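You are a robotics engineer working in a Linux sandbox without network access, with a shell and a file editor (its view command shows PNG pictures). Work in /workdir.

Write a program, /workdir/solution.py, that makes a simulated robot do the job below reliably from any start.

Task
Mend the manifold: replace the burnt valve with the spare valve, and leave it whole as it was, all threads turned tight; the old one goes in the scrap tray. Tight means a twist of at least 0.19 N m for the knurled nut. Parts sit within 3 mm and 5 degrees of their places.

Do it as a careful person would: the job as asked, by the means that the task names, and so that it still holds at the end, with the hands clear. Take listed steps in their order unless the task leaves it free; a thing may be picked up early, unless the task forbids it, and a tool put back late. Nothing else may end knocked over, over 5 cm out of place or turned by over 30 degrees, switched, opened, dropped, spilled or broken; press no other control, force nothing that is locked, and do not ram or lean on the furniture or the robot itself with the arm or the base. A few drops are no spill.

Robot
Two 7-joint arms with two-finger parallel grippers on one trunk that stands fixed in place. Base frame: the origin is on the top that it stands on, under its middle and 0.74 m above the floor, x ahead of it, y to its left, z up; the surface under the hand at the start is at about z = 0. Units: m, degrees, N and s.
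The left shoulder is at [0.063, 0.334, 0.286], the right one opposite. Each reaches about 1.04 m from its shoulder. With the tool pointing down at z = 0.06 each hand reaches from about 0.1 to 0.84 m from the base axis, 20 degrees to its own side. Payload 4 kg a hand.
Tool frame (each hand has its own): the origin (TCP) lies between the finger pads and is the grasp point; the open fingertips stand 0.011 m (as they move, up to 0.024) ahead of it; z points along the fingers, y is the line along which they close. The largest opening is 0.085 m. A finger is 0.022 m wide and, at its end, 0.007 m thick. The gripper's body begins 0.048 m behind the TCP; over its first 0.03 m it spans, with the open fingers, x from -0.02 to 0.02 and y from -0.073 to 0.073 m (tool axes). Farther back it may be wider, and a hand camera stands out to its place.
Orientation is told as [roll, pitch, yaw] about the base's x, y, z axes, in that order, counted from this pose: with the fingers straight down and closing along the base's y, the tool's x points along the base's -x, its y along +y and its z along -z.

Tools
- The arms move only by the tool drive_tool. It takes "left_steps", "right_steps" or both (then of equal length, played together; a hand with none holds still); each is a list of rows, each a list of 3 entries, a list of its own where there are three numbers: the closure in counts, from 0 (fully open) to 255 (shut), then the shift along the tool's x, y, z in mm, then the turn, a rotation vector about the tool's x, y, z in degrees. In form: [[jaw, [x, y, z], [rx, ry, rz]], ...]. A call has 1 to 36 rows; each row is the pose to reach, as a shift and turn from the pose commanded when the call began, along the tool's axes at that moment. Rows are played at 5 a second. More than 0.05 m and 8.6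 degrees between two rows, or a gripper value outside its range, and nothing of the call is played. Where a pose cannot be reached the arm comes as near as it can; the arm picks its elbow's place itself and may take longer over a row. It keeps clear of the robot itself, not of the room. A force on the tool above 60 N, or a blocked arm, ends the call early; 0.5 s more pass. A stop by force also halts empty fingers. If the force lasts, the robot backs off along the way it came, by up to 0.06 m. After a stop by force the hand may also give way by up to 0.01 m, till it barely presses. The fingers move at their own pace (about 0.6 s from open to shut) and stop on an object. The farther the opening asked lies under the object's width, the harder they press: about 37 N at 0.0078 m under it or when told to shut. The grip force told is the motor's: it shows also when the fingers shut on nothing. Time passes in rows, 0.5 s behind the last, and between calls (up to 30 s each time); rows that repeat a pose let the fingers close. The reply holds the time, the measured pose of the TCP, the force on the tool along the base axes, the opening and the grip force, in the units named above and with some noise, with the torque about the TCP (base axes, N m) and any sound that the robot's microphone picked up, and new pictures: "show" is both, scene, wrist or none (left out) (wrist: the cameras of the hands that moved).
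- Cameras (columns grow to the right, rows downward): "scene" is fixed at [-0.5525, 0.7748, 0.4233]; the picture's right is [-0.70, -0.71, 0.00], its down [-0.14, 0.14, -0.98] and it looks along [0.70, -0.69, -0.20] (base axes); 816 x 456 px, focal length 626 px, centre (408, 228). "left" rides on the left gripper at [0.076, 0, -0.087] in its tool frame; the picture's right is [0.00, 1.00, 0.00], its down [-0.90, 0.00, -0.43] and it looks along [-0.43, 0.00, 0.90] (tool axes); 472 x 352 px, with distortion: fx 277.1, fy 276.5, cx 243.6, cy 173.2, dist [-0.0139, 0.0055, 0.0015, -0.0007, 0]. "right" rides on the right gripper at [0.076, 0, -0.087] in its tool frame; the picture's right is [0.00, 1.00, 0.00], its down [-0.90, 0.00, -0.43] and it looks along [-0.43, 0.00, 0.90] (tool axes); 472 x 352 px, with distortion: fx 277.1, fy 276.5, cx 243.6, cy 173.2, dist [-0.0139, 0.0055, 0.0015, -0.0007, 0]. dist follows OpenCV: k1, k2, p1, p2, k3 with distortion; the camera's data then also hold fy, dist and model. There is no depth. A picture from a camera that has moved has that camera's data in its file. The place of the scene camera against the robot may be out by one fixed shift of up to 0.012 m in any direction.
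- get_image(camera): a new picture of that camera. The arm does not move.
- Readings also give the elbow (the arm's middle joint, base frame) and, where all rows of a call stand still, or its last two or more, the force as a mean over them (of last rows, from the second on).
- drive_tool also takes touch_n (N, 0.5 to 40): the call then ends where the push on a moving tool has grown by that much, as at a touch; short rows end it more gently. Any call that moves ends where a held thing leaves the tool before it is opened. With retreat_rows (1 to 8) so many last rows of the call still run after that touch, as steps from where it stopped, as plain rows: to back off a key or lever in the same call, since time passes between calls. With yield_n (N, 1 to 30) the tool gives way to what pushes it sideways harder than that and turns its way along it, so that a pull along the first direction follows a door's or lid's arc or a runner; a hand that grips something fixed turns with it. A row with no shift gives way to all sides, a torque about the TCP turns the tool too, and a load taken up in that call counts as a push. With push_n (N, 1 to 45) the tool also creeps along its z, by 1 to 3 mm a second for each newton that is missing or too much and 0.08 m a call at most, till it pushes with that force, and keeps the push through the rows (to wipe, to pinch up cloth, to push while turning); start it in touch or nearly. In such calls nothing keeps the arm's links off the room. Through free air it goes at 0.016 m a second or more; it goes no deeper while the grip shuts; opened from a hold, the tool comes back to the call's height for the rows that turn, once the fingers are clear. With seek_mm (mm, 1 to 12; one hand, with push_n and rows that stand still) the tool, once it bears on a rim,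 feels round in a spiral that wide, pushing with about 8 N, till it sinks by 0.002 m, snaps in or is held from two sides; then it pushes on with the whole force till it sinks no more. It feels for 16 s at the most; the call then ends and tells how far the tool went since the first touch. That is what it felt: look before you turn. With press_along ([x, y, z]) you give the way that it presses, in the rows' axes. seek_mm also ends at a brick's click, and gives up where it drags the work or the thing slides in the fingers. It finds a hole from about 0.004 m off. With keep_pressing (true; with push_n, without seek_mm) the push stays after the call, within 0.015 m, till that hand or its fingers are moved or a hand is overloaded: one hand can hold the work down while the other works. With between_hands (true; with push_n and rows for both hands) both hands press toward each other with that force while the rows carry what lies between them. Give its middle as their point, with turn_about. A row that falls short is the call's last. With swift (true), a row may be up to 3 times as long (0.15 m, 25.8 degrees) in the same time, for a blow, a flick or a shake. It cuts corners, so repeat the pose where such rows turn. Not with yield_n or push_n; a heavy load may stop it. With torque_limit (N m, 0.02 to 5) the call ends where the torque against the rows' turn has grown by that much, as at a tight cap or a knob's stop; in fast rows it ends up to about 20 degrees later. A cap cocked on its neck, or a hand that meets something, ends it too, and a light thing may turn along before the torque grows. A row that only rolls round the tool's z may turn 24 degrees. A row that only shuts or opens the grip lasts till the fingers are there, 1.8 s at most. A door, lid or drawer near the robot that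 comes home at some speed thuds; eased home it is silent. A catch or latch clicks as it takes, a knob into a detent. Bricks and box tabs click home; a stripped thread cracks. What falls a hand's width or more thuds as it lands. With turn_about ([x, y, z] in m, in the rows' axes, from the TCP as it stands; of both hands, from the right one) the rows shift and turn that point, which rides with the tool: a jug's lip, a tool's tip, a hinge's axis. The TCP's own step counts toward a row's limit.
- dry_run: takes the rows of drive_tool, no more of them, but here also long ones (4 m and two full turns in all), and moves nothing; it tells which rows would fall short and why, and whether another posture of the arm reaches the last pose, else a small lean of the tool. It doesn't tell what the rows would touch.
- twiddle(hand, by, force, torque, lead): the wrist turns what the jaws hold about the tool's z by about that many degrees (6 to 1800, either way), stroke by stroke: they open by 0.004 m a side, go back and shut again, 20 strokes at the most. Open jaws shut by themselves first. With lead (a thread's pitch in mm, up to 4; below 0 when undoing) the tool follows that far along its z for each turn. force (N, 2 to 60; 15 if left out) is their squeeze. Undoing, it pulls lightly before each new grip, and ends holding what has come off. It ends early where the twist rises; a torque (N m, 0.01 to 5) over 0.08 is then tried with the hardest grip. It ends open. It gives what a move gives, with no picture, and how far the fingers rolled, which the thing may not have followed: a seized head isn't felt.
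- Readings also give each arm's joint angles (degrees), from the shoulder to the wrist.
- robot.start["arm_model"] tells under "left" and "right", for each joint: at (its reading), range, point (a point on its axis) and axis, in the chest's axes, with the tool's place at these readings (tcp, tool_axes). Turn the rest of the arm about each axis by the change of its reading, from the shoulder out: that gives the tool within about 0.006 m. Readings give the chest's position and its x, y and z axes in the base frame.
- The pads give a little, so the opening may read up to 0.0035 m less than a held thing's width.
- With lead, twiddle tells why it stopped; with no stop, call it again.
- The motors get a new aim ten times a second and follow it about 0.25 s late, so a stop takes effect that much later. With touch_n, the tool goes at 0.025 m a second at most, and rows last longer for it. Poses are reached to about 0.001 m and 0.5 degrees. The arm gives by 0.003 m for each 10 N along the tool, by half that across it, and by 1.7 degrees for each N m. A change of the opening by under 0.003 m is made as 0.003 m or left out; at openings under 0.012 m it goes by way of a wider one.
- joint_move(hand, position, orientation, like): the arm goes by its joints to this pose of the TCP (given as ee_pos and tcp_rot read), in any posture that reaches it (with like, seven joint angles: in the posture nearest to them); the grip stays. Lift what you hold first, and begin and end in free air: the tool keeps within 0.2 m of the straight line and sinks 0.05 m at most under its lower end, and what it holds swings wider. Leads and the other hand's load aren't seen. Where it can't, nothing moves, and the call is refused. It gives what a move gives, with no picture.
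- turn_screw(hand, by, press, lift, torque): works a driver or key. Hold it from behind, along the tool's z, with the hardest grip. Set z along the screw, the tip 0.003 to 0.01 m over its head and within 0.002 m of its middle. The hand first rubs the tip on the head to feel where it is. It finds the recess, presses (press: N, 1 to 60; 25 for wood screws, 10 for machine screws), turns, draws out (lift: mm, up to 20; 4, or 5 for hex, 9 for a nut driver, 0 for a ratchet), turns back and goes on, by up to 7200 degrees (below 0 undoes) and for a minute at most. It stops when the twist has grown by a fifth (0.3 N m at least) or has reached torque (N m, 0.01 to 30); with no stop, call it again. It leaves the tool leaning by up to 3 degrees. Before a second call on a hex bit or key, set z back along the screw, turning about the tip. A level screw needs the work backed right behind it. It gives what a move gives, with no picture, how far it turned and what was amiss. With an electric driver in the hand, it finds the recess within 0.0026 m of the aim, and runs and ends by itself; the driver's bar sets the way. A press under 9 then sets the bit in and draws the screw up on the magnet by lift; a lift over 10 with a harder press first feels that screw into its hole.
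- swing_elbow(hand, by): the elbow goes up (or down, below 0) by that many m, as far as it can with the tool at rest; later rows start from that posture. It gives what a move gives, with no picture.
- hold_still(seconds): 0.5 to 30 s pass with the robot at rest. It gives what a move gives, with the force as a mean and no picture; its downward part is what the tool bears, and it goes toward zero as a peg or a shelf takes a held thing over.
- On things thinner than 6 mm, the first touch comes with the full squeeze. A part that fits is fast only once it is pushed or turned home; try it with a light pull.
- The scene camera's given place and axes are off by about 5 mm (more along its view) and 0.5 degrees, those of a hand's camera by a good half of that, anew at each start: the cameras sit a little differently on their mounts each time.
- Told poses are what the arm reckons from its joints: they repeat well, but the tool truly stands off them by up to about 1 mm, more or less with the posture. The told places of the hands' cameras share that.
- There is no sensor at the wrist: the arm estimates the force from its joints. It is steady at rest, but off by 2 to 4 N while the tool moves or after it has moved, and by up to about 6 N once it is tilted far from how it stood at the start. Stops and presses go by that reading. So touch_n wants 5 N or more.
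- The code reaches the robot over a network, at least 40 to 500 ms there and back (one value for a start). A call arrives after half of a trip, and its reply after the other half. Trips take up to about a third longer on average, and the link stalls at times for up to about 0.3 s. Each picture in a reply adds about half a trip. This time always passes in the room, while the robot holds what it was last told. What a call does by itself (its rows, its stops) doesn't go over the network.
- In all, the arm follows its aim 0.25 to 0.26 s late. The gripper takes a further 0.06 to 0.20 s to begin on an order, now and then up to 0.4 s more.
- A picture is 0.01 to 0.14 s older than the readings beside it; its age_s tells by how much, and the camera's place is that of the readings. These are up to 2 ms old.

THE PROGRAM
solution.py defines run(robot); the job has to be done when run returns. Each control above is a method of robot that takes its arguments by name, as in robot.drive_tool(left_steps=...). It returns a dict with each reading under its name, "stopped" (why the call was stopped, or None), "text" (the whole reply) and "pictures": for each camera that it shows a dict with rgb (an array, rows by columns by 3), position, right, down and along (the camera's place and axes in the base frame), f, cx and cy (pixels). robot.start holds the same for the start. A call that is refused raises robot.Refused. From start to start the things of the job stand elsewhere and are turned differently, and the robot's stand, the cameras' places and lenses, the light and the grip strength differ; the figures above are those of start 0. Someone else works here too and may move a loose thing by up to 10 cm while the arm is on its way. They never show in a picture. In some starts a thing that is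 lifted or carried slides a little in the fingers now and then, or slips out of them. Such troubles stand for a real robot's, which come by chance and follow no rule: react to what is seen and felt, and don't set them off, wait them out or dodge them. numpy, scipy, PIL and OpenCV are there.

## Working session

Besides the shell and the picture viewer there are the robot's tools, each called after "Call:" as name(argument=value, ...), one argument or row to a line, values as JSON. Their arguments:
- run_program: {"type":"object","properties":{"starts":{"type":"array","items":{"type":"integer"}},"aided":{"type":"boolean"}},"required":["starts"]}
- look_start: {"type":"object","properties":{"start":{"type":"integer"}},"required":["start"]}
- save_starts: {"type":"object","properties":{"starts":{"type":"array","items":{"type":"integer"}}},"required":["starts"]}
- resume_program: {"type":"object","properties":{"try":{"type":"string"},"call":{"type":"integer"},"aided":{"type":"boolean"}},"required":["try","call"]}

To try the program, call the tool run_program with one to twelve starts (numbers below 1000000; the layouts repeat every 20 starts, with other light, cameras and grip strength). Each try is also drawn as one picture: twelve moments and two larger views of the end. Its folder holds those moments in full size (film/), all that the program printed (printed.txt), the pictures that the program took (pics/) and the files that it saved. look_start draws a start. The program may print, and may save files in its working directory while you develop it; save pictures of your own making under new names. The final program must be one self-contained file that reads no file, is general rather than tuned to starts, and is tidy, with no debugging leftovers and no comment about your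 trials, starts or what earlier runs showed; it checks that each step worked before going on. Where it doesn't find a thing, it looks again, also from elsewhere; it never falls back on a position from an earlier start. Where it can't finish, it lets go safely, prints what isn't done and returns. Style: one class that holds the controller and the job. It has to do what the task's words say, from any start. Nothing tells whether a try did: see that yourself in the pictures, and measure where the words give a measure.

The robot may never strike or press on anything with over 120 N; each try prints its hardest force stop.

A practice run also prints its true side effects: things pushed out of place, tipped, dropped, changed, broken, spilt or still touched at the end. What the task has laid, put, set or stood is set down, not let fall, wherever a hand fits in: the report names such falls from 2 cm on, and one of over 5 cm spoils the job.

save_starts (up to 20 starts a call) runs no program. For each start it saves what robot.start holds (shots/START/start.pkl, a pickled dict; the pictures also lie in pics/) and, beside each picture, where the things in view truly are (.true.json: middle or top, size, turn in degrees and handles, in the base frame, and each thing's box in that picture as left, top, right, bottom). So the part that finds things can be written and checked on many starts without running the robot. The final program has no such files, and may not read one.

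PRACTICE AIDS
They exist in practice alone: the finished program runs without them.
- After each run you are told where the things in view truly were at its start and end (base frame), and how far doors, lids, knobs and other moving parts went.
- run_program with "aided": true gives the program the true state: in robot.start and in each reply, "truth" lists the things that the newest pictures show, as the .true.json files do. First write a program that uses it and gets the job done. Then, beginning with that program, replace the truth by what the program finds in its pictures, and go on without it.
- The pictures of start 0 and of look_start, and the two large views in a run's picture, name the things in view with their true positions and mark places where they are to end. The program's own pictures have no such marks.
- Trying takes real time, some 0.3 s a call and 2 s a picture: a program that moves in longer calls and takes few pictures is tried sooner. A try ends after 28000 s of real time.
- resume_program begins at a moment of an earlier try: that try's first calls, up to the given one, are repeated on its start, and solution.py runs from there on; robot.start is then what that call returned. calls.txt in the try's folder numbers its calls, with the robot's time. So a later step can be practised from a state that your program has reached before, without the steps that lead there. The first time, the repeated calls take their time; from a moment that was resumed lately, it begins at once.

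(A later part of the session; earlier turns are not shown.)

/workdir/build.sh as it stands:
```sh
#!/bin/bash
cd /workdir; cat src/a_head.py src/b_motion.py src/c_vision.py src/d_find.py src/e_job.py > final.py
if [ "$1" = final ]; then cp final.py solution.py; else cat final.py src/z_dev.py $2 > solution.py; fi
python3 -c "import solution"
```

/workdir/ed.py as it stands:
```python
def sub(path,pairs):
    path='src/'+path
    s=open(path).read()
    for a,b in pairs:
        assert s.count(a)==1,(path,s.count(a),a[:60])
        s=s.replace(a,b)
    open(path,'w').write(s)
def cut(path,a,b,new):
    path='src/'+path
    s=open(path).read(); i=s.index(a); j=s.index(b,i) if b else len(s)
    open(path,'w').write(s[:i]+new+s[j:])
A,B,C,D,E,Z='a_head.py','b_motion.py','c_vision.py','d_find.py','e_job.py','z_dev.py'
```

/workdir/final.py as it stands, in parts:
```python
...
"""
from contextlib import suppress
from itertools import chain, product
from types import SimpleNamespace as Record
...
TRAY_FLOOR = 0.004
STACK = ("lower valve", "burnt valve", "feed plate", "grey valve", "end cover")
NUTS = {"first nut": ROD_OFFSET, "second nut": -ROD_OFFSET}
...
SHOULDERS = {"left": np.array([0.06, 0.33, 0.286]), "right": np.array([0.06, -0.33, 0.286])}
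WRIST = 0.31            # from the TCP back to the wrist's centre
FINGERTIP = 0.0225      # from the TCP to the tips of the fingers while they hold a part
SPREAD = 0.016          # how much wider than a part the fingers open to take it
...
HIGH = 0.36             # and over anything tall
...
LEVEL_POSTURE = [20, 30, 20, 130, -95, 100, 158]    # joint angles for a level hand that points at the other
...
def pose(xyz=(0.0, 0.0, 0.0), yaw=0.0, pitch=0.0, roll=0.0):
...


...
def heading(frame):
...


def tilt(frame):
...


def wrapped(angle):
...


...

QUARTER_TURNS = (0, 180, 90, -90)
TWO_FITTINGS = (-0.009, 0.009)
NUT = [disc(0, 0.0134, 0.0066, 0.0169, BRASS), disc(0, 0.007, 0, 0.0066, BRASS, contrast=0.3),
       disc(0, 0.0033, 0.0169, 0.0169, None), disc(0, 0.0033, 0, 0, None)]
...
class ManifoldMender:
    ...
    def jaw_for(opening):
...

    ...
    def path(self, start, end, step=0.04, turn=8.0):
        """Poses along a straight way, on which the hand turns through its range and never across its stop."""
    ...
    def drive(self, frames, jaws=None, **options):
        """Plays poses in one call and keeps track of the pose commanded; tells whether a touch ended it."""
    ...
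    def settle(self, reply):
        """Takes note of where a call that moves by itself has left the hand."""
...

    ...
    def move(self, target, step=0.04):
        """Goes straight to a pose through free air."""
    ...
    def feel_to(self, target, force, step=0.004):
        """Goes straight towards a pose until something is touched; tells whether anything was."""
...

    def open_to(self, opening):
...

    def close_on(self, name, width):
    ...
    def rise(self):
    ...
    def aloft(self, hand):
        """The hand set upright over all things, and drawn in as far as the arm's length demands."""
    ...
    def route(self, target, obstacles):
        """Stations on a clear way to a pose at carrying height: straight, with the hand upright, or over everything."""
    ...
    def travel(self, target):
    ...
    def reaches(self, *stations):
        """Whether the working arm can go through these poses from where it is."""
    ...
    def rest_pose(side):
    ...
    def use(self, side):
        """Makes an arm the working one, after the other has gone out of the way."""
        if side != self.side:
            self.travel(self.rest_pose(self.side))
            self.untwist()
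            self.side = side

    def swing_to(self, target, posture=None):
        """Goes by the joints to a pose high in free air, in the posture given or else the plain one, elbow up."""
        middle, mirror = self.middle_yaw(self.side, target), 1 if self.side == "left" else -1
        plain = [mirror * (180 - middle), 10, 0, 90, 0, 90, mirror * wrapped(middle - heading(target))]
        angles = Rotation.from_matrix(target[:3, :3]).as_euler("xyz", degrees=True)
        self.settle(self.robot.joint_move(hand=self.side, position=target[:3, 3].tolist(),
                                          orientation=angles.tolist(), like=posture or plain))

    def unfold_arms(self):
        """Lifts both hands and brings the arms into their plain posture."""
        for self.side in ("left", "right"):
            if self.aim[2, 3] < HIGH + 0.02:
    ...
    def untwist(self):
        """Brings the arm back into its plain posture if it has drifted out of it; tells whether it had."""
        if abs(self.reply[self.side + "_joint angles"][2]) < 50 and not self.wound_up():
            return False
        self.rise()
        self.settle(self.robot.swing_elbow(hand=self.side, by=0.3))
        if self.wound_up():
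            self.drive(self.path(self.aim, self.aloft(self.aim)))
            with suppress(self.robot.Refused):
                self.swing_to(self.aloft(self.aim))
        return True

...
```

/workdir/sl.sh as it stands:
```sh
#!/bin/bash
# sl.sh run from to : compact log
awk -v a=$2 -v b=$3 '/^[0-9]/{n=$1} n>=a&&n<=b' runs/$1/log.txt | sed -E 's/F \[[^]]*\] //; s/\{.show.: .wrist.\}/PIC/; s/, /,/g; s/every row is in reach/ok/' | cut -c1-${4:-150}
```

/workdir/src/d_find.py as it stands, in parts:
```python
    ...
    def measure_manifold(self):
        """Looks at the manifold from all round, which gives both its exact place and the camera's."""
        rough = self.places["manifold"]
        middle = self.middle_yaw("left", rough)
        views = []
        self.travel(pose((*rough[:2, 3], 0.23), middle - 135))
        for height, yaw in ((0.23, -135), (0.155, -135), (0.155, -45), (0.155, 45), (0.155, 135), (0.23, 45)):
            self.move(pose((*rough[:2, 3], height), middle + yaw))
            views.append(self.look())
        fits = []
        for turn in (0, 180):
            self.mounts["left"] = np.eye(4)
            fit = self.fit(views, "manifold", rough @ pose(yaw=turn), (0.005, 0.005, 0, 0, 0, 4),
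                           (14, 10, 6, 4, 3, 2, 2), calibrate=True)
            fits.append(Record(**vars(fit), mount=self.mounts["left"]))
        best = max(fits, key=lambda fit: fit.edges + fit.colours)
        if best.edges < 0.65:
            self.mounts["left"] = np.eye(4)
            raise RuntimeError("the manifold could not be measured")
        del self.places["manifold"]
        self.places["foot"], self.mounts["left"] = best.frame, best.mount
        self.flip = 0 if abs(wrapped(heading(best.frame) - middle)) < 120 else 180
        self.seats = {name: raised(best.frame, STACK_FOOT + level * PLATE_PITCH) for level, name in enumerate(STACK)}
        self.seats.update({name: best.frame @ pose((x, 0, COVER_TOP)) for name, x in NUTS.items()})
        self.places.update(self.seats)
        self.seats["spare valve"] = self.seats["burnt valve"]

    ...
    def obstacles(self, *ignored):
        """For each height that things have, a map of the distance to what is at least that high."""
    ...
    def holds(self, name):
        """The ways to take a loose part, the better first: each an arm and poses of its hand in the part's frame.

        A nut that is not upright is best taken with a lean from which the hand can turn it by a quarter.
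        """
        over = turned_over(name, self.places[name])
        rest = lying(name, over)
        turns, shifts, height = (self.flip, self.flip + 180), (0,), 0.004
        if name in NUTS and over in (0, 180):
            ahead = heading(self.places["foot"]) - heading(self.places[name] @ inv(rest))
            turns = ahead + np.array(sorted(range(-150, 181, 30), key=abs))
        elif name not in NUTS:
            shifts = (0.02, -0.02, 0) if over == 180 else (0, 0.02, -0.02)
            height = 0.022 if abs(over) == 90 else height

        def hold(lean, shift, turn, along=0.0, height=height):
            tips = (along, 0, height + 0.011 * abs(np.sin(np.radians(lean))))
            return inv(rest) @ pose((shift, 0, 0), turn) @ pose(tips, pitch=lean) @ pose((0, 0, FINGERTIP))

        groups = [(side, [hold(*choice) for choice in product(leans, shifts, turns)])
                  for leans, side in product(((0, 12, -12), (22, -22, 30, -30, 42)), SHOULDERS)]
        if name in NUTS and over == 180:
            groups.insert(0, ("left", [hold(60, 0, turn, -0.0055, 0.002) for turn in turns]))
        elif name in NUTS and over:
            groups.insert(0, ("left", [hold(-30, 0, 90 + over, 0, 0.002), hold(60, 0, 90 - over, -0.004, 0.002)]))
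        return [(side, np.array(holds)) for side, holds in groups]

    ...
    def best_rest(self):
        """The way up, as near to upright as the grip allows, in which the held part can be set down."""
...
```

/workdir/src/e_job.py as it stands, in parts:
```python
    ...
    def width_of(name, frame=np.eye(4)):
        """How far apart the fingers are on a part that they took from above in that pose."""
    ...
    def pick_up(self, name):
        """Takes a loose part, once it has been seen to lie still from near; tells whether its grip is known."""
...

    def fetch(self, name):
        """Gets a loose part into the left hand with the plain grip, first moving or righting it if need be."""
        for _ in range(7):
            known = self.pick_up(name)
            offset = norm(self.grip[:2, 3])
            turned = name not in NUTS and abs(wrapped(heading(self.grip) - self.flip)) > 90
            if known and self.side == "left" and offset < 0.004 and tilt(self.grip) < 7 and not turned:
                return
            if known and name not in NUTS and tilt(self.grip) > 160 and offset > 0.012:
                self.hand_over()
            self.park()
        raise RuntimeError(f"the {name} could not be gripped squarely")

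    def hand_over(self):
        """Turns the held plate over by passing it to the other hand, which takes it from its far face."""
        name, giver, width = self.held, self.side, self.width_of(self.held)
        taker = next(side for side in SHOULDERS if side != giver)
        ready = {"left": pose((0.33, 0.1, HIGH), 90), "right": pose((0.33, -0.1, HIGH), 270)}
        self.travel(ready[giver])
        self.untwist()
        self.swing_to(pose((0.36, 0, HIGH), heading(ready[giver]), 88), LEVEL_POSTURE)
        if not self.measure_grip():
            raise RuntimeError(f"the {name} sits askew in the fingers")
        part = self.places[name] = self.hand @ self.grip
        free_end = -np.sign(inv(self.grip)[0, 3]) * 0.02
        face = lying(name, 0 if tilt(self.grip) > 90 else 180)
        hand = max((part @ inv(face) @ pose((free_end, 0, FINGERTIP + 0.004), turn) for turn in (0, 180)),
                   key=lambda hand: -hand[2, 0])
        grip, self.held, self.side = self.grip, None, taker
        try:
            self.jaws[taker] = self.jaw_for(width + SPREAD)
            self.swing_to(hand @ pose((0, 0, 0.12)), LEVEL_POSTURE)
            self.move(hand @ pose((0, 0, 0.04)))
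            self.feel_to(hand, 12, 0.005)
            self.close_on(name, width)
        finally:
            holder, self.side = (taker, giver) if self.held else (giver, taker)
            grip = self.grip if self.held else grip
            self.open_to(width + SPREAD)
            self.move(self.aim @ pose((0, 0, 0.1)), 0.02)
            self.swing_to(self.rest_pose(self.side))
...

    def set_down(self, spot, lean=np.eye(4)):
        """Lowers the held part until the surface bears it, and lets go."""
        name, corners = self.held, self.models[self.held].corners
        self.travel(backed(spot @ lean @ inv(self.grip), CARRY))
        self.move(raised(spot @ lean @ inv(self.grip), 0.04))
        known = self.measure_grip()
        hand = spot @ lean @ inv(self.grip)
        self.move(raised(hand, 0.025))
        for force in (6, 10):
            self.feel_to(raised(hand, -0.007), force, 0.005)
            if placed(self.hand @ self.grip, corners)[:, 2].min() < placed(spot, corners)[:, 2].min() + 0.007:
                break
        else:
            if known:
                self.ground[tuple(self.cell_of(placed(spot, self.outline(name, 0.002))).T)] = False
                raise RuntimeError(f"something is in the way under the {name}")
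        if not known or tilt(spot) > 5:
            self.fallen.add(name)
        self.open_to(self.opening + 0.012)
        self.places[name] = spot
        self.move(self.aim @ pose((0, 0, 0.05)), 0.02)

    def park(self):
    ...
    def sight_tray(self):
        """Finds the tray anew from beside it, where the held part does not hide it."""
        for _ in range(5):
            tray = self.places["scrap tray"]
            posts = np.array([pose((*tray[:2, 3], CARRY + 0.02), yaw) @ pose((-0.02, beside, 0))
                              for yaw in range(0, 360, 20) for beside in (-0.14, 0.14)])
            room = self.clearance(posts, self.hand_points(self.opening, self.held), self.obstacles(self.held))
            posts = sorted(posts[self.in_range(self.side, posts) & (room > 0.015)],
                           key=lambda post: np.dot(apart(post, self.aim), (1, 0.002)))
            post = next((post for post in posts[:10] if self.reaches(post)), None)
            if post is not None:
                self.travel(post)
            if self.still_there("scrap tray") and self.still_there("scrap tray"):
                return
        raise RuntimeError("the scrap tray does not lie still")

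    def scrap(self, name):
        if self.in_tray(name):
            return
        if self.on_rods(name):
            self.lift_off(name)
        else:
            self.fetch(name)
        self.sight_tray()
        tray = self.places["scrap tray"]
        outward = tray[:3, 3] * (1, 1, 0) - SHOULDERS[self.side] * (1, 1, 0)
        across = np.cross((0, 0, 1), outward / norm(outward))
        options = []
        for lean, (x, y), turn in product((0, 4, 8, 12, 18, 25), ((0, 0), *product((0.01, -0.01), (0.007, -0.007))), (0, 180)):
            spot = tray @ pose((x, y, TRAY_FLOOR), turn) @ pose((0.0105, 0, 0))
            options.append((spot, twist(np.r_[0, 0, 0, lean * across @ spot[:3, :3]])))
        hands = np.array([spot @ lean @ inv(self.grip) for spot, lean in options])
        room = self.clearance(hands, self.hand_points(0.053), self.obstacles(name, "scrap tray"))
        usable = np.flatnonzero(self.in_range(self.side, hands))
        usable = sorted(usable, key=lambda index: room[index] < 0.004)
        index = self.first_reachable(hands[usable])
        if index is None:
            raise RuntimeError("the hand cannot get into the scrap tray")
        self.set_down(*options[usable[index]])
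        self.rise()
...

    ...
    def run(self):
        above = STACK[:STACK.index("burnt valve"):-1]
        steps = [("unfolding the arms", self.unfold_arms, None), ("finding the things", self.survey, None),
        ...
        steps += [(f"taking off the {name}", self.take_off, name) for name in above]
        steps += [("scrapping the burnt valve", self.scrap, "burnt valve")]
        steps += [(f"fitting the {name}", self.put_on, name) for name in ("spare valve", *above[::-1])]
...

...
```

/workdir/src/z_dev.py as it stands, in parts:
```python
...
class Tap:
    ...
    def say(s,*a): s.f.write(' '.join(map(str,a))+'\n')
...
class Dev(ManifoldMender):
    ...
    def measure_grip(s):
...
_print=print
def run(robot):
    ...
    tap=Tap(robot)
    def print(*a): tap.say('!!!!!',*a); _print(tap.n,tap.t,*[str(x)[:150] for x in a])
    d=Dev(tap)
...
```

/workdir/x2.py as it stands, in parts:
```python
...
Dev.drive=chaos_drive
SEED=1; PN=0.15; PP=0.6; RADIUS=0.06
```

Call:
run_program(
  starts=[15,20,21,22,23,25,31,32],
  aided=true,
)

```text
start 15: the program ran to its end; ended at 1005 s after 351 calls; force stops 0; side effects: valve end was dropped, not set down; valve burnt was dropped, not set down; valve high was dropped, not set down; picture: runs/017_start15/film.png
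truly, at the start (base frame, m): grey valve middle [0.19, -0.161, 0.037], turned -90.0 degrees; spare valve middle [0.306, -0.323, 0.009], turned -135.0 degrees; feed plate middle [0.19, -0.144, 0.07], turned -90.0 degrees; grey valve middle [0.19, -0.161, 0.087], turned -90.0 degrees; end cover middle [0.19, -0.15, 0.104], turned -90.0 degrees; knurled nut middle [0.19, -0.122, 0.12], turned -90.0 degrees; knurled nut middle [0.19, -0.178, 0.12], turned -90.0 degrees; burnt valve middle [0.19, -0.161, 0.053], turned -90.0 degrees; scrap tray top [0.22, 0.1, 0.004], turned -90.0 degrees; valve leaflet middle [0.562, -0.159, 0.133], turned -86.0 degrees
truly, at the end (base frame, m): grey valve middle [0.189, -0.16, 0.037], turned -90.0 degrees; spare valve middle [0.306, -0.323, 0.009], turned -135.0 degrees; feed plate middle [0.344, -0.064, 0.009], turned -90.0 degrees; grey valve middle [0.12, -0.158, 0.013], turned -97.0 degrees; end cover middle [0.253, -0.139, 0.012], turned -88.0 degrees; knurled nut middle [0.455, -0.255, 0.014], turned 175.0 degrees; knurled nut middle [0.344, -0.178, 0.009], turned 15.0 degrees; burnt valve middle [-0.111, -0.172, 0.009], turned 150.0 degrees; scrap tray top [0.22, 0.1, 0.004], turned -90.0 degrees; scrap tray middle [0.22, 0.1, 0.015], turned -90.0 degrees
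53 168.0 Setback: the first nut slipped out of the fingers.
110 318.9 CHAOS end cover [9.0, -14.0, 153.0] -> [([12.0, -63.0, 12.0], 2, 12)]
110 318.9 Setback: dropped.
117 327.6 Setback: the fingers did not close on the end cover.
143 382.8 CHAOS grey valve [0.0, 11.0, 153.0] -> [([-9.0, 1.0, 37.0], 0, 0), ([-9.0, 65.0, 13.0], -7, 11)]
143 382.8 Setback: dropped.
187 485.4 CHAOS burnt valve [9.0, 3.0, 156.0] -> [([11.0, 112.0, 16.0], -7, 155)]
187 485.4 Setback: dropped.
226 615.9 Setback: the burnt valve was not found.
280 846.4 Setback: it found no way there; nothing moved.
286 858.4 Setback: the burnt valve slipped out of the fingers.
329 950.0 Setback: the hand did not get where it was sent.
334 963.6 Setback: the hand did not get where it was sent.
339 977.9 Setback: the hand did not get where it was sent.
344 990.6 Setback: the hand did not get where it was sent.
349 1003.7 Setback: the hand did not get where it was sent.
351 1005.4 Not done: scrapping the burnt valve, fitting the spare valve, fitting the feed plate, fitting the grey valve, fitting the end cover, screwing on the f

start 20: the program ran to its end; ended at 1174 s after 485 calls; force stops 0; side effects: none; picture: runs/017_start20/film.png
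truly, at the start (base frame, m): grey valve middle [0.24, -0.161, 0.037], turned -90.0 degrees; spare valve middle [0.219, -0.52, 0.009], turned -152.0 degrees; feed plate middle [0.24, -0.144, 0.07], turned -90.0 degrees; grey valve middle [0.24, -0.161, 0.087], turned -90.0 degrees; end cover middle [0.24, -0.15, 0.104], turned -90.0 degrees; knurled nut middle [0.24, -0.122, 0.12], turned -90.0 degrees; knurled nut middle [0.24, -0.178, 0.12], turned -90.0 degrees; burnt valve middle [0.24, -0.161, 0.053], turned -90.0 degrees; valve leaflet middle [0.561, 0.025, 0.133], turned -97.0 degrees; scrap tray middle [0.27, 0.1, 0.015], turned -90.0 degrees
truly, at the end (base frame, m): grey valve middle [0.24, -0.16, 0.037], turned -90.0 degrees; spare valve middle [0.24, -0.16, 0.053], turned -89.0 degrees; feed plate middle [0.239, -0.143, 0.07], turned -90.0 degrees; grey valve middle [0.24, -0.161, 0.087], turned -90.0 degrees; end cover middle [0.24, -0.15, 0.104], turned -90.0 degrees; knurled nut middle [0.24, -0.122, 0.12], turned -87.0 degrees; knurled nut middle [0.24, -0.178, 0.12], turned 114.0 degrees; burnt valve middle [0.27, 0.099, 0.013], turned -90.0 degrees; scrap tray top [0.27, 0.1, 0.004], turned -90.0 degrees; scrap tray middle [0.27, 0.1, 0.015], turned -90.0 degrees; valve leaflet middle [0.561, 0.025, 0.133], turned -97.0 degrees
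119 342.9 CHAOS end cover [22.0, -53.0, 153.0] -> [([47.0, -93.0, 8.0], 44, 0)]
119 342.9 Setback: dropped.
209 489.4 CHAOS feed plate [20.0, 31.0, 153.0] -> [([-73.0, 214.0, 9.0], 51, 180)]
209 489.4 Setback: dropped.
332 709.9 CHAOS grey valve [-40.0, 7.0, 154.0] -> [([-10.0, -0.0, 37.0], 0, 0), ([-109.0, 60.0, 9.0], -77, 180)]
332 709.9 Setback: dropped.
485 1173.7 The manifold is mended.

start 21: the program ran to its end; ended at 2130 s after 418 calls; force stops 0; side effects: valve end on the floor; picture: runs/017_start21/film.png
truly, at the start (base frame, m): grey valve middle [0.24, -0.061, 0.037], turned -90.0 degrees; spare valve middle [0.233, -0.268, 0.009], turned 7.0 degrees; feed plate middle [0.24, -0.044, 0.07], turned -90.0 degrees; grey valve middle [0.24, -0.061, 0.087], turned -90.0 degrees; end cover middle [0.24, -0.05, 0.104], turned -90.0 degrees; knurled nut middle [0.24, -0.022, 0.12], turned -90.0 degrees; knurled nut middle [0.24, -0.078, 0.12], turned -90.0 degrees; burnt valve middle [0.24, -0.061, 0.053], turned -90.0 degrees; scrap tray top [0.27, 0.2, 0.004], turned -90.0 degrees; valve leaflet middle [0.586, -0.107, 0.133], turned -81.0 degrees; scrap tray middle [0.27, 0.2, 0.015], turned -90.0 degrees
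truly, at the end (base frame, m): grey valve middle [0.24, -0.061, 0.037], turned -90.0 degrees; spare valve middle [0.233, -0.268, 0.009], turned 7.0 degrees; feed plate middle [0.24, -0.044, 0.071], turned -90.0 degrees; grey valve middle [0.24, -0.061, 0.088], turned -90.0 degrees; knurled nut middle [0.449, -0.082, 0.011], turned -152.0 degrees; knurled nut middle [0.356, -0.226, 0.009], turned 133.0 degrees; burnt valve middle [0.24, -0.061, 0.054], turned -90.0 degrees; scrap tray top [0.27, 0.2, 0.004], turned -90.0 degrees
55 176.0 CHAOS first nut [23.0, -4.0, 153.0] -> [([-32.0, -209.0, 11.0], -62, 44), ([-28.0, 0.0, 120.0], 0, 0)]
55 176.0 Setback: dropped.
109 322.3 CHAOS end cover [-6.0, 8.0, 154.0] -> []
109 322.3 Setback: dropped.
147 454.9 Setback: the end cover was not found.
183 694.9 Setback: the end cover was not found.
222 956.6 Setback: the end cover was not found.
263 1237.6 Setback: the end cover was not found.
304 1461.9 Setback: the end cover was not found.
341 1673.9 Setback: the end cover was not found.
378 1881.8 Setback: the end cover was not found.
415 2109.8 Setback: the end cover was not found.
418 2129.7 Not done: taking off the end cover, taking off the grey valve, taking off the feed plate, scrapping the burnt valve, fitting the spare valve, fitting

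start 22: the program ran to its end; ended at 972 s after 477 calls; force stops 0; side effects: none; picture: runs/017_start22/film.png
truly, at the start (base frame, m): grey valve middle [0.24, -0.16, 0.037], turned -90.0 degrees; spare valve middle [0.224, -0.343, 0.009], turned -28.0 degrees; feed plate middle [0.24, -0.144, 0.07], turned -90.0 degrees; grey valve middle [0.24, -0.161, 0.087], turned -90.0 degrees; end cover middle [0.24, -0.15, 0.104], turned -90.0 degrees; knurled nut middle [0.24, -0.122, 0.12], turned -90.0 degrees; knurled nut middle [0.24, -0.178, 0.12], turned -90.0 degrees; burnt valve middle [0.24, -0.16, 0.053], turned -90.0 degrees; scrap tray top [0.27, 0.1, 0.004], turned -90.0 degrees; valve leaflet middle [0.533, -0.007, 0.133], turned -91.0 degrees; scrap tray middle [0.27, 0.1, 0.015], turned -90.0 degrees
truly, at the end (base frame, m): grey valve middle [0.24, -0.16, 0.037], turned -91.0 degrees; spare valve middle [0.24, -0.161, 0.054], turned -90.0 degrees; feed plate middle [0.24, -0.144, 0.071], turned -90.0 degrees; grey valve middle [0.226, -0.316, 0.009], turned -150.0 degrees; end cover middle [0.356, -0.263, 0.008], turned -90.0 degrees; knurled nut middle [0.099, -0.145, 0.009], turned 170.0 degrees; knurled nut middle [0.152, 0.073, 0.009], turned 14.0 degrees; burnt valve middle [0.27, 0.103, 0.013], turned -90.0 degrees; scrap tray top [0.27, 0.1, 0.004], turned -90.0 degrees; scrap tray middle [0.27, 0.1, 0.015], turned -90.0 degrees
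117 340.5 CHAOS grey valve [23.0, -36.0, 153.0] -> [([-10.0, 0.0, 37.0], -1, 0), ([16.0, -106.0, 21.0], -68, 90)]
117 340.5 Setback: dropped.
130 368.1 CHAOS feed plate [8.0, 8.0, 153.0] -> [([29.0, 76.0, 13.0], -51, 6)]
130 368.1 Setback: dropped.
156 412.3 CHAOS burnt valve [43.0, 13.0, 160.0] -> [([26.0, 90.0, 29.0], 0, 5)]
156 412.3 Setback: dropped.
325 673.9 Setback: something is in the way under the grey valve.
334 691.5 Setback: something is in the way under the grey valve.
343 707.1 Setback: something is in the way under the grey valve.
353 730.9 Setback: something is in the way under the grey valve.
363 749.7 Setback: something is in the way under the grey valve.
372 768.6 Setback: something is in the way under the grey valve.
384 793.7 Setback: something is in the way under the grey valve.
392 809.1 Setback: something is in the way under the grey valve.
400 825.2 Setback: something is in the way under the grey valve.
409 845.8 Setback: something is in the way under the grey valve.
417 862.4 Setback: something is in the way under the grey valve.
425 877.8 Setback: something is in the way under the grey valve.
433 891.9 Setback: something is in the way under the grey valve.
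441 905.7 Setback: something is in the way under the grey valve.
449 919.7 Setback: something is in the way under the grey valve.
457 934.0 Setback: something is in the way under the grey valve.
465 948.8 Setback: something is in the way under the grey valve.
474 966.3 Setback: something is in the way under the grey valve.
477 972.3 Not done: fitting the grey valve, fitting the end cover, screwing on the first nut, screwing on the second nut.

start 23: the program ran to its end; ended at 1399 s after 545 calls; force stops 0; side effects: valve feed is still touched; valve high was dropped, not set down; valve end was dropped, not set down; valve feed was dropped, not set down; picture: runs/017_start23/film.png
truly, at the start (base frame, m): grey valve middle [0.19, -0.061, 0.037], turned -90.0 degrees; spare valve middle [0.288, -0.257, 0.009], turned -108.0 degrees; feed plate middle [0.19, -0.044, 0.07], turned -90.0 degrees; grey valve middle [0.19, -0.061, 0.087], turned -90.0 degrees; end cover middle [0.19, -0.05, 0.104], turned -90.0 degrees; knurled nut middle [0.19, -0.022, 0.12], turned -90.0 degrees; knurled nut middle [0.19, -0.078, 0.12], turned -90.0 degrees; burnt valve middle [0.19, -0.061, 0.053], turned -90.0 degrees; scrap tray top [0.22, 0.2, 0.004], turned -90.0 degrees; valve leaflet middle [0.473, 0.071, 0.133], turned -86.0 degrees; scrap tray middle [0.22, 0.2, 0.015], turned -90.0 degrees
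truly, at the end (base frame, m): grey valve middle [0.19, -0.061, 0.037], turned -90.0 degrees; spare valve middle [0.19, -0.061, 0.054], turned -90.0 degrees; feed plate middle [0.28, -0.614, 0.343], turned -90.0 degrees; grey valve middle [0.247, -0.102, 0.014], turned -91.0 degrees; end cover middle [0.324, -0.035, 0.008], turned -132.0 degrees; knurled nut middle [0.066, -0.144, 0.009], turned 14.0 degrees; knurled nut middle [0.198, -0.251, 0.009], turned 15.0 degrees; burnt valve middle [0.229, 0.19, 0.013], turned 90.0 degrees; scrap tray top [0.22, 0.2, 0.004], turned -90.0 degrees
104 293.1 CHAOS end cover [20.0, -26.0, 153.0] -> [([15.0, -133.0, 8.0], -42, 0)]
104 293.1 Setback: dropped.
125 350.9 CHAOS grey valve [-41.0, -43.0, 154.0] -> [([-12.0, 2.0, 37.0], 0, 0), ([-52.0, -55.0, 14.0], -2, 17)]
125 350.9 Setback: dropped.
137 372.0 CHAOS feed plate [-37.0, -38.0, 153.0] -> [([-27.0, -104.0, 22.0], 4, 163)]
137 372.0 Setback: dropped.
218 511.8 Setback: it found no way there; nothing moved.
262 591.7 Setback: the feed plate was not found.
302 728.4 Setback: the feed plate was not found.
343 832.1 Setback: the feed plate was not found.
381 945.3 Setback: the feed plate was not found.
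422 1066.8 Setback: the feed plate was not found.
461 1174.2 Setback: the feed plate was not found.
501 1295.1 Setback: the feed plate was not found.
542 1394.0 Setback: the feed plate was not found.
545 1398.6 Not done: fitting the feed plate, fitting the grey valve, fitting the end cover, screwing on the first nut, screwing on the second nut.

start 25: the program ran to its end; ended at 1645 s after 644 calls; force stops 0; side effects: none; picture: runs/017_start25/film.png
truly, at the start (base frame, m): grey valve middle [0.24, -0.061, 0.037], turned -90.0 degrees; spare valve middle [0.123, -0.183, 0.009], turned 129.0 degrees; feed plate middle [0.24, -0.044, 0.07], turned -90.0 degrees; grey valve middle [0.24, -0.061, 0.087], turned -90.0 degrees; end cover middle [0.24, -0.05, 0.104], turned -90.0 degrees; knurled nut middle [0.24, -0.022, 0.12], turned -90.0 degrees; knurled nut middle [0.24, -0.078, 0.12], turned -90.0 degrees; burnt valve middle [0.24, -0.061, 0.053], turned -90.0 degrees; valve leaflet middle [0.498, 0.047, 0.133], turned -72.0 degrees; scrap tray middle [0.27, 0.2, 0.015], turned -90.0 degrees
truly, at the end (base frame, m): grey valve middle [0.241, -0.061, 0.037], turned -90.0 degrees; spare valve middle [0.24, -0.061, 0.053], turned -90.0 degrees; feed plate middle [0.24, -0.044, 0.07], turned -90.0 degrees; grey valve middle [0.24, -0.061, 0.087], turned -90.0 degrees; end cover middle [0.24, -0.051, 0.104], turned -90.0 degrees; knurled nut middle [0.24, -0.022, 0.12], turned -98.0 degrees; knurled nut middle [0.24, -0.078, 0.12], turned -122.0 degrees; burnt valve middle [0.27, 0.201, 0.013], turned 90.0 degrees; scrap tray top [0.27, 0.2, 0.004], turned -90.0 degrees; valve leaflet middle [0.498, 0.047, 0.133], turned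 -72.0 degrees; scrap tray middle [0.27, 0.2, 0.015], turned -90.0 degrees
148 390.6 CHAOS burnt valve [23.0, 7.0, 157.0] -> [([16.0, 147.0, 21.0], -50, 15)]
148 390.6 Setback: dropped.
275 663.8 CHAOS spare valve [-47.0, 36.0, 154.0] -> [([-12.0, 192.0, 17.0], -22, 27)]
275 663.8 Setback: dropped.
312 759.9 Setback: the spare valve was not found.
387 950.2 CHAOS feed plate [-9.0, 45.0, 153.0] -> [([-56.0, 79.0, 9.0], -16, 180)]
387 950.2 Setback: dropped.
501 1173.0 CHAOS first nut [-21.0, -3.0, 154.0] -> [([32.0, -69.0, 11.0], -60, 44), ([-201.0, -103.0, 9.0], -135, 0)]
501 1173.0 Setback: dropped.
644 1644.8 The manifold is mended.

start 31: the program ran to its end; ended at 962 s after 437 calls; force stops 0; side effects: valve high was dropped, not set down; valve feed was dropped, not set down; valve new was dropped, not set down; valve end was dropped, not set down; picture: runs/017_start31/film.png
truly, at the start (base frame, m): grey valve middle [0.24, -0.111, 0.037], turned -90.0 degrees; spare valve middle [0.48, -0.254, 0.009], turned 158.0 degrees; feed plate middle [0.24, -0.094, 0.07], turned -90.0 degrees; grey valve middle [0.24, -0.111, 0.087], turned -90.0 degrees; end cover middle [0.24, -0.1, 0.104], turned -90.0 degrees; knurled nut middle [0.24, -0.072, 0.12], turned -90.0 degrees; knurled nut middle [0.24, -0.128, 0.12], turned -90.0 degrees; burnt valve middle [0.24, -0.111, 0.053], turned -90.0 degrees; scrap tray top [0.27, 0.15, 0.004], turned -90.0 degrees; valve leaflet middle [0.583, 0.039, 0.133], turned -86.0 degrees; scrap tray middle [0.27, 0.15, 0.015], turned -90.0 degrees
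truly, at the end (base frame, m): grey valve middle [0.24, -0.11, 0.037], turned -90.0 degrees; spare valve middle [0.24, -0.111, 0.054], turned -90.0 degrees; feed plate middle [0.24, -0.095, 0.071], turned -90.0 degrees; grey valve middle [0.34, -0.283, 0.009], turned -5.0 degrees; end cover middle [0.199, -0.288, 0.008], turned 62.0 degrees; knurled nut middle [0.086, -0.161, 0.009], turned 132.0 degrees; knurled nut middle [0.35, -0.216, 0.009], turned -174.0 degrees; burnt valve middle [0.271, 0.15, 0.013], turned 90.0 degrees; scrap tray top [0.27, 0.15, 0.004], turned -90.0 degrees; valve leaflet middle [0.583, 0.039, 0.133], turned -86.0 degrees; scrap tray middle [0.27, 0.15, 0.015], turned -90.0 degrees
113 323.4 Setback: the second nut slipped out of the fingers.
125 343.1 CHAOS end cover [-57.0, -3.0, 153.0] -> [([-189.0, 39.0, 8.0], 153, 180)]
125 343.1 Setback: dropped.
138 366.5 CHAOS grey valve [9.0, 9.0, 154.0] -> [([-10.0, -0.0, 37.0], 1, 0), ([-56.0, 115.0, 21.0], 49, 90)]
138 366.5 Setback: dropped.
162 444.2 CHAOS feed plate [-46.0, -21.0, 154.0] -> [([-127.0, -65.0, 9.0], -28, 180)]
162 444.2 Setback: dropped.
200 506.7 CHAOS spare valve [2.0, -34.0, 154.0] -> [([-47.0, -127.0, 9.0], -76, 0)]
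200 506.7 Setback: dropped.
297 698.6 Setback: something is in the way under the grey valve.
305 713.1 Setback: something is in the way under the grey valve.
313 728.8 Setback: something is in the way under the grey valve.
321 744.5 Setback: something is in the way under the grey valve.
329 760.3 Setback: something is in the way under the grey valve.
337 774.7 Setback: something is in the way under the grey valve.
345 789.6 Setback: something is in the way under the grey valve.
353 807.3 Setback: something is in the way under the grey valve.
361 823.3 Setback: something is in the way under the grey valve.
370 838.4 Setback: something is in the way under the grey valve.
378 852.1 Setback: something is in the way under the grey valve.
386 865.5 Setback: something is in the way under the grey valve.
394 879.3 Setback: something is in the way under the grey valve.
402 893.0 Setback: something is in the way under the grey valve.
410 908.6 Setback: something is in the way under the grey valve.
418 923.9 Setback: something is in the way under the grey valve.
426 940.0 Setback: something is in the way under the grey valve.
434 956.6 Setback: something is in the way under the grey valve.
437 962.0 Not done: fitting the grey valve, fitting the end cover, screwing on the first nut, screwing on the second nut.

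start 32: the program ran to its end; ended at 1090 s after 505 calls; force stops 0; side effects: valve end was dropped, not set down; valve new was dropped, not set down; valve high was dropped, not set down; picture: runs/017_start32/film.png
truly, at the start (base frame, m): grey valve middle [0.24, -0.161, 0.037], turned -90.0 degrees; spare valve middle [0.253, -0.308, 0.009], turned 42.0 degrees; feed plate middle [0.24, -0.144, 0.07], turned -90.0 degrees; grey valve middle [0.24, -0.161, 0.087], turned -90.0 degrees; end cover middle [0.24, -0.15, 0.104], turned -90.0 degrees; knurled nut middle [0.24, -0.122, 0.12], turned -90.0 degrees; knurled nut middle [0.24, -0.178, 0.12], turned -90.0 degrees; burnt valve middle [0.24, -0.161, 0.053], turned -90.0 degrees; valve leaflet middle [0.573, 0.03, 0.133], turned -88.0 degrees; scrap tray middle [0.27, 0.1, 0.015], turned -90.0 degrees
truly, at the end (base frame, m): grey valve middle [0.24, -0.16, 0.037], turned -90.0 degrees; spare valve middle [0.24, -0.16, 0.053], turned -89.0 degrees; feed plate middle [0.24, -0.145, 0.07], turned -90.0 degrees; grey valve middle [0.24, -0.161, 0.087], turned -90.0 degrees; end cover middle [0.24, -0.151, 0.104], turned -90.0 degrees; knurled nut middle [0.24, -0.122, 0.12], turned -122.0 degrees; knurled nut middle [0.24, -0.178, 0.12], turned 115.0 degrees; burnt valve middle [0.271, 0.099, 0.013], turned -90.0 degrees; scrap tray top [0.27, 0.1, 0.004], turned -90.0 degrees; scrap tray middle [0.27, 0.1, 0.015], turned -90.0 degrees; valve leaflet middle [0.573, 0.03, 0.133], turned -88.0 degrees
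101 292.6 CHAOS end cover [2.0, 14.0, 153.0] -> [([-12.0, 110.0, 8.0], 48, 0)]
101 292.6 Setback: dropped.
131 338.0 CHAOS feed plate [29.0, -36.0, 154.0] -> [([-101.0, -136.0, 9.0], -101, 0)]
131 338.0 Setback: dropped.
143 355.2 CHAOS burnt valve [56.0, 18.0, 163.0] -> [([62.0, 157.0, 9.0], -93, 180)]
143 355.2 Setback: dropped.
273 561.4 CHAOS spare valve [-58.0, -2.0, 154.0] -> [([-302.0, 49.0, 9.0], 47, 0)]
273 561.4 Setback: dropped.
384 726.5 CHAOS grey valve [38.0, 19.0, 153.0] -> [([-11.0, 1.0, 37.0], 0, 0), ([127.0, 115.0, 9.0], 4, 0)]
384 726.5 Setback: dropped.
505 1089.5 The manifold is mended.
```

```bash
cd /workdir; f(){ ./sl.sh $1 $2 $3 ${4:-140} | grep -v 'dry'| sed -E 's/ q \[[^]]*\]//; s/ (valve|plate)//'; }; f 017_start22 312 325 125; echo; ./sl.sh 017_start23 205 219 125| grep -v dry; echo;  ./sl.sh 017_start15 272 287 125 | grep -v dry; ./sl.sh 017_start15 322 329 210
```

```text
312 drive l 1 647.5 [0.3543,-0.1302,0.0697] [0.2,0.0,22.4] o 0.0331   
313 drive l 1 648.5 [0.3566,-0.1302,0.069] [0.3,0.0,22.4] o 0.0331   
314 drive l 5 650.2 [0.3567,-0.1291,0.044] [-0.1,0.2,22.4] o 0.0331 {'touch_n': 12}  
315 drive l 1 651.4 [0.3568,-0.1293,0.0445] [-0.1,0.2,22.4] o 0.0167   
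316 drive l 10 654.1 [0.3571,-0.1291,0.1797] [-0.1,0.2,22.4] o 0.0167   
317 drive l 1 655.1 [0.3568,-0.1298,0.179] [-0.1,0.2,22.4] o 0.0167 PIC  
   GRIP grey [-2.0,9.2,-17.1] y-90.1 t90.0 n27 e0.78 c0.94 ERR [-1.0,0.0,7.1] dyaw -88.8 ttilt 90
   SPOT grey [328.7,308.4,15.4] y150.0 t50.0
319 drive l 22 663.5 [0.2951,0.2171,0.1783] [-40.0,-4.9,153.9] o 0.0167   
320 drive l 1 664.5 [0.2931,0.2174,0.1807] [-40.1,-4.5,153.8] o 0.0167   
321 drive l 4 666.0 [0.3266,0.3048,0.0742] [-40.1,-4.5,153.9] o 0.0167   
322 drive l 1 667.0 [0.3269,0.3048,0.0747] [-40.1,-4.5,153.9] o 0.0167 PIC  
   GRIP grey [-1.3,8.2,-11.0] y-42.4 t89.9 n27 e0.76 c0.73 ERR [-2.9,-7.5,9.6] dyaw 5.1 ttilt 50
323 drive l 1 670.8 [0.3275,0.3081,0.0541] [-39.9,0.2,150.2] o 0.0167   
324 drive l 7 672.6 [0.3277,0.3086,0.0394] [-40.0,0.1,150.2] o 0.0167 {'touch_n': 6} stopped in ro
325 drive l 4 673.9 [0.3276,0.3087,0.0394] [-39.9,0.1,150.2] o 0.0167 {'touch_n': 10} stopped in r
!!!!! Setback: something is in the way under the grey.

205 drive l 11 480.8 [0.326,-0.2088,0.1795] [0.0,-21.6,95.1] o 0.0421 q [69,70,21,12,-12,118,23]   
206 drive l 1 481.6 [0.326,-0.209,0.1796] [0.0,-21.6,95.1] o 0.0421 q [69,70,21,12,-12,118,23] PIC  
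   GRIP feed plate [22.4,-0.5,-15.1] y-179.7 t168.0 n1 e1.00 c1.00 ERR [0.5,0.6,0.4] dyaw 179.3 ttilt 170
207 drive l 5 483.3 [0.3196,-0.1952,0.359] [0.1,-0.2,95.1] o 0.0421 q [69,42,18,36,-12,104,26]   
208 drive l 8 485.6 [0.3298,0.1003,0.3591] [0.1,0.1,90.1] o 0.0421 q [59,6,21,91,-2,84,52]   
209 drive l 1 486.4 [0.33,0.0997,0.3593] [0.1,0.1,90.1] o 0.0421 q [59,6,21,91,-2,84,52]   
210 joint l 0 493.0 [0.36,0.0003,0.3599] [-3.9,88.3,86.2] o 0.0421 q [19,27,20,133,-94,96,159]   
211 drive l 1 493.7 [0.3599,0.0002,0.3599] [-4.2,88.2,85.9] o 0.0421 q [19,27,20,133,-94,96,159] PIC  
   GRIP feed plate [21.6,-0.5,-15.4] y-179.8 t168.1 n1 e0.97 c1.00 ERR [0.5,1.1,-0.6] dyaw 3.0 ttilt 80
212 joint r 0 504.3 [0.3605,-0.1621,0.3434] [0.8,79.7,-89.1] o 0.0851 q [-15,24,13,126,-64,98,155]   
213 drive r 2 505.3 [0.3602,-0.0835,0.3305] [-2.8,80.2,-92.9] o 0.058 q [-6,24,7,131,-76,89,156]   
214 drive r 9 507.6 [0.3606,-0.044,0.3237] [-2.4,80.2,-92.7] o 0.058 q [0,25,4,132,-83,84,157] {'touch_n': 12}  
215 drive r 1 509.1 [0.3601,-0.0439,0.3236] [-2.1,80.2,-92.2] o 0.0421 q [0,25,4,132,-83,84,157]   
216 drive l 1 510.0 [0.3597,0.0001,0.3602] [-7.6,88.2,82.6] o 0.0575 q [19,27,20,133,-94,96,159]   
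217 drive l 6 511.8 [0.3599,0.1007,0.3629] [-4.8,88.1,85.3] o 0.0575 q [0,27,20,131,-76,103,160]   
218 joint_move REFUSED it found no way there; nothing moved
!!!!! Setback: it found no way there; nothing moved.
219 drive l 1 512.8 [0.3599,0.1004,0.3629] [-5.0,88.1,85.0] o 0.0704 q [0,27,20,131,-76,103,160]   

272 drive l 1 823.7 [0.0375,-0.138,0.1798] [0.9,-0.7,81.9] o 0.0422 q [92,29,0,92,-1,59,7] PIC  
   GRIP burnt valve [-19.7,0.0,-8.5] y-179.9 t179.4 n1 e1.00 c0.89 ERR [0.0,-0.7,1.6] dyaw -180.0 ttilt 180
273 drive l 11 826.9 [0.3302,0.1002,0.3599] [0.3,0.1,90.1] o 0.0422 q [52,6,14,91,-2,84,52]   
274 joint l 0 833.8 [0.3601,-0.0003,0.3601] [6.8,88.3,96.8] o 0.0422 q [19,27,20,133,-94,96,158]   
275 drive l 1 834.6 [0.3599,-0.0004,0.3603] [5.3,88.3,95.3] o 0.0422 q [19,27,20,133,-94,96,158] PIC  
   GRIP burnt valve [-19.7,0.1,-9.8] y-179.8 t179.2 n1 e0.95 c0.81 ERR [1.0,0.5,0.0] dyaw 164.6 ttilt 91
276 joint_move REFUSED it found no way there; nothing moved
277 drive r 1 836.2 [0.2804,-0.6003,0.3601] [-0.2,-0.1,90.3] o 0.0585 q [-48,5,3,92,0,84,-38]   
278 drive r 5 837.8 [0.2798,-0.6,0.4601] [-0.2,-0.1,90.3] o 0.0581 q [-47,5,4,73,-1,102,-38]   
279 joint r 0 839.6 [0.2806,-0.5997,0.3598] [-0.2,-0.1,90.3] o 0.0585 q [-47,5,5,92,-1,84,-38]   
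280 joint l 0 846.4 [0.3304,0.1001,0.3601] [-0.1,0.0,89.9] o 0.0422 q [38,6,-2,91,0,84,50]   
!!!!! Setback: it found no way there; nothing moved.
   SPOT burnt valve [32.0,-154.0,17.7] y-89.9 t180.0
282 drive l 11 854.1 [0.0342,-0.1364,0.1808] [0.8,-0.6,90.1] o 0.0422 q [81,30,-17,92,9,60,-11]   
283 drive l 3 856.1 [0.0313,-0.1353,0.0681] [0.8,-0.6,90.1] o 0.0422 q [83,40,-14,100,12,42,-14]   
284 drive l 1 856.9 [0.0314,-0.1351,0.0681] [0.8,-0.6,90.1] o 0.0422 q [83,40,-14,100,12,42,-14] PIC  
   GRIP burnt valve [-19.8,0.1,-8.8] y-179.8 t179.1 n1 e1.00 c0.87 ERR [0.3,-0.3,1.6] dyaw -179.7 ttilt 180
285 drive l 1 857.9 [0.0313,-0.1349,0.0527] [0.8,-0.6,90.1] o 0.0396 q [84,41,-14,101,13,40,-14]   
286 drive l 7 858.4 [0.0314,-0.1348,0.0518] [0.8,-0.6,90.1] o 0.0 q [84,41,-14,101,13,40,-14] {'touch_n': 6} stopped in row 1
!!!!! Setback: the burnt valve slipped out of the fingers.
287 drive l 1 859.5 [0.0314,-0.135,0.0513] [0.8,-0.6,90.1] o 0.0118 q [84,42,-14,101,13,40,-14]   
322 drive r 1 937.6 [-0.1227,-0.1664,0.0772] [0.0,-1.3,-29.7] o 0.0536 q [110,25,-37,139,35,26,-26] PIC  
   LOC burnt valve [-98.6,-177.7,0.0] y-29.8 t0.0 e0.96 c0.91 ERR [3.2,-0.4,-0.5] dyaw 0.2 ttilt 0
323 drive r 4 939.9 [-0.124,-0.1653,0.1802] [0.2,-1.1,-29.7] o 0.0536 q [86,8,-56,129,10,48,1]   
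324 swing r 0 940.8 [-0.124,-0.1652,0.18] [0.0,-1.3,-29.7] o 0.0536 q [87,8,-56,129,10,48,1] {'by': 0.3}  
325 drive r 5 942.6 [-0.1269,-0.1629,0.3597] [0.0,0.4,-29.5] o 0.0536 q [77,-13,-46,104,-10,85,29]   
326 drive r 30 947.4 [-0.0018,-0.2976,0.3595] [-0.2,0.3,-103.4] o 0.0536 q [123,-36,-7,118,-4,98,-52]   
327 drive r 1 948.3 [-0.0093,-0.2789,0.3598] [0.0,-0.1,-111.0] o 0.0536 q [119,-33,-7,117,-4,96,-56]   
328 drive r 20 949.2 [0.0003,-0.2898,0.3595] [-0.1,0.0,-116.8] o 0.0536 q [117,-36,-7,118,-4,98,-60]   
329 drive r 20 950.0 [0.0001,-0.2896,0.3596] [0.0,0.0,-116.7] o 0.0536 q [117,-36,-7,118,-4,98,-60]   
!!!!! Setback: the hand did not get where it was sent.
```

```bash
cd /workdir; cat > p5.py <<'E'
exec(open('ed.py').read())
sub(A,[('from contextlib import suppress\n','')])
sub(B,[('''            with suppress(self.robot.Refused):
                self.swing_to(self.aloft(self.aim))
''','''            self.swing_to(self.aloft(self.aim))
'''),
('''        self.settle(self.robot.joint_move(hand=self.side, position=target[:3, 3].tolist(),
                                          orientation=angles.tolist(), like=posture or plain))
''','''        try:
            self.settle(self.robot.joint_move(hand=self.side, position=target[:3, 3].tolist(),
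                                              orientation=angles.tolist(), like=posture or plain))
        except self.robot.Refused:
            self.move(target)
'''),
('''        if side != self.side:
            self.travel(self.rest_pose(self.side))
            self.untwist()
            self.side = side
''','''        if side == self.side:
            return
        rest = self.rest_pose(self.side)
        self.rise()
        if self.reaches(*self.route(rest, self.obstacles(self.held))):
            self.travel(rest)
        else:
            self.drive(self.path(self.aim, self.aloft(self.aim)))
            self.swing_to(rest)
        self.untwist()
        self.side = side
''')])
cut(E,'    def fetch(self','    def set_down','''    def fetch(self, name):
        """Gets a loose part into the left hand with the plain grip, first moving or righting it if need be."""
        for _ in range(7):
            known = self.pick_up(name)
            offset, slant = norm(self.grip[:2, 3]), tilt(self.grip)
            if name == SCRAP:
                fitting = slant < 7 or slant > 173
            else:
                ahead = name in NUTS or abs(wrapped(heading(self.grip) - self.flip)) < 90
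                fitting = slant < 7 and offset < 0.004 and ahead
            if known and fitting and self.side == "left":
                return
            if known and name not in (SCRAP, *NUTS) and slant > 160 and offset > 0.012:
                self.hand_over()
            self.park()
        raise RuntimeError(f"the {name} could not be gripped squarely")

    def hand_over(self):
        """Rights a plate that is held upside down by passing it to the other hand, which takes it from above."""
        name, width = self.held, self.width_of(self.held)
        self.travel(MEETING[self.side])
        self.untwist()
        self.swing_to(pose((0.36, 0, HIGH), heading(MEETING[self.side]), 88), LEVEL_POSTURE)
        if not self.measure_grip():
            raise RuntimeError(f"the {name} sits askew in the fingers")
        part = self.places[name] = self.hand @ self.grip
        free_end = -np.sign(inv(self.grip)[0, 3]) * 0.02
        hand = min((part @ pose((free_end, 0, FINGERTIP + 0.004), turn) for turn in (0, 180)), key=lambda hand: hand[2, 0])
        holder, grip = self.side, self.grip
        self.side, self.held = OTHER[holder], None
        try:
            self.jaws[self.side] = self.jaw_for(width + SPREAD)
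            self.swing_to(hand @ pose((0, 0, 0.18)), LEVEL_POSTURE)
            self.move(hand @ pose((0, 0, 0.04)))
            self.feel_to(hand, 12, 0.005)
            self.close_on(name, width)
            holder, grip = self.side, self.grip
        finally:
            self.part_hands(holder, name, grip)

    def part_hands(self, holder, name, grip):
        """Takes the empty hand away from a plate, and turns the one that holds it upright again."""
        self.side = OTHER[holder]
        try:
            self.open_to(self.width_of(name) + SPREAD)
            self.move(self.aim @ pose((0, 0, 0.18)), 0.03)
            self.swing_to(self.rest_pose(self.side))
        finally:
            self.side, self.held, self.grip = holder, name, grip
        self.swing_to(MEETING[holder])

''')
sub(A,[('STACK = ("lower valve", "burnt valve", "feed plate", "grey valve", "end cover")','SCRAP = "burnt valve"\nSTACK = ("lower valve", SCRAP, "feed plate", "grey valve", "end cover")'),
('WRIST = 0.31 ','OTHER = {"left": "right", "right": "left"}\nWRIST = 0.31 '),
('QUARTER_TURNS = (0, 180, 90, -90)\n','QUARTER_TURNS = (0, 180, 90, -90)\nMEETING = {"left": pose((0.33, 0.1, HIGH), 90), "right": pose((0.33, -0.1, HIGH), 270)}\n')])
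sub(E,[('''        known = self.measure_grip()
        hand = spot''','''        known = self.measure_grip() and tilt(spot) < 5
        hand = spot'''),
('if not known or tilt(spot) > 5:','if not known:'),
("@ pose((0.0105, 0, 0))","@ pose((0.0105, 0, 0)) @ rest"),
("        tray = self.places[\"scrap tray\"]\n        outward","        tray, rest = self.places[\"scrap tray\"], self.best_rest()\n        outward"),
('STACK.index("burnt valve")','STACK.index(SCRAP)'),('self.scrap, "burnt valve")','self.scrap, SCRAP)')])
sub(D,[('self.seats["burnt valve"]','self.seats[SCRAP]'),('shifts = (0.02, -0.02, 0) if over == 180 else','shifts = (0.02, -0.02, 0) if over == 180 and name != SCRAP else')])
E
python3 p5.py; sed -i 's/^SEED=1; PN=0.15/SEED=1; PN=0.15/' x2.py; python3 - <<'E'
s=open('src/z_dev.py').read()
s=s.replace("def print(*a): tap.say('!!!!!',*a); _print(tap.n,tap.t,*[str(x)[:150] for x in a])","""shown=[]
    def print(*a):
        tap.say('!!!!!',*a); k=str(a)
        if 'CHAOS' not in k and 'dropped' not in k and shown.count(k)<1: _print(tap.n,*[str(x).replace('Setback: the ','')[:70] for x in a])
        shown.append(k)""")
open('src/z_dev.py','w').write(s)
E
./build.sh dev x2.py
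```

```text
(no output)
```

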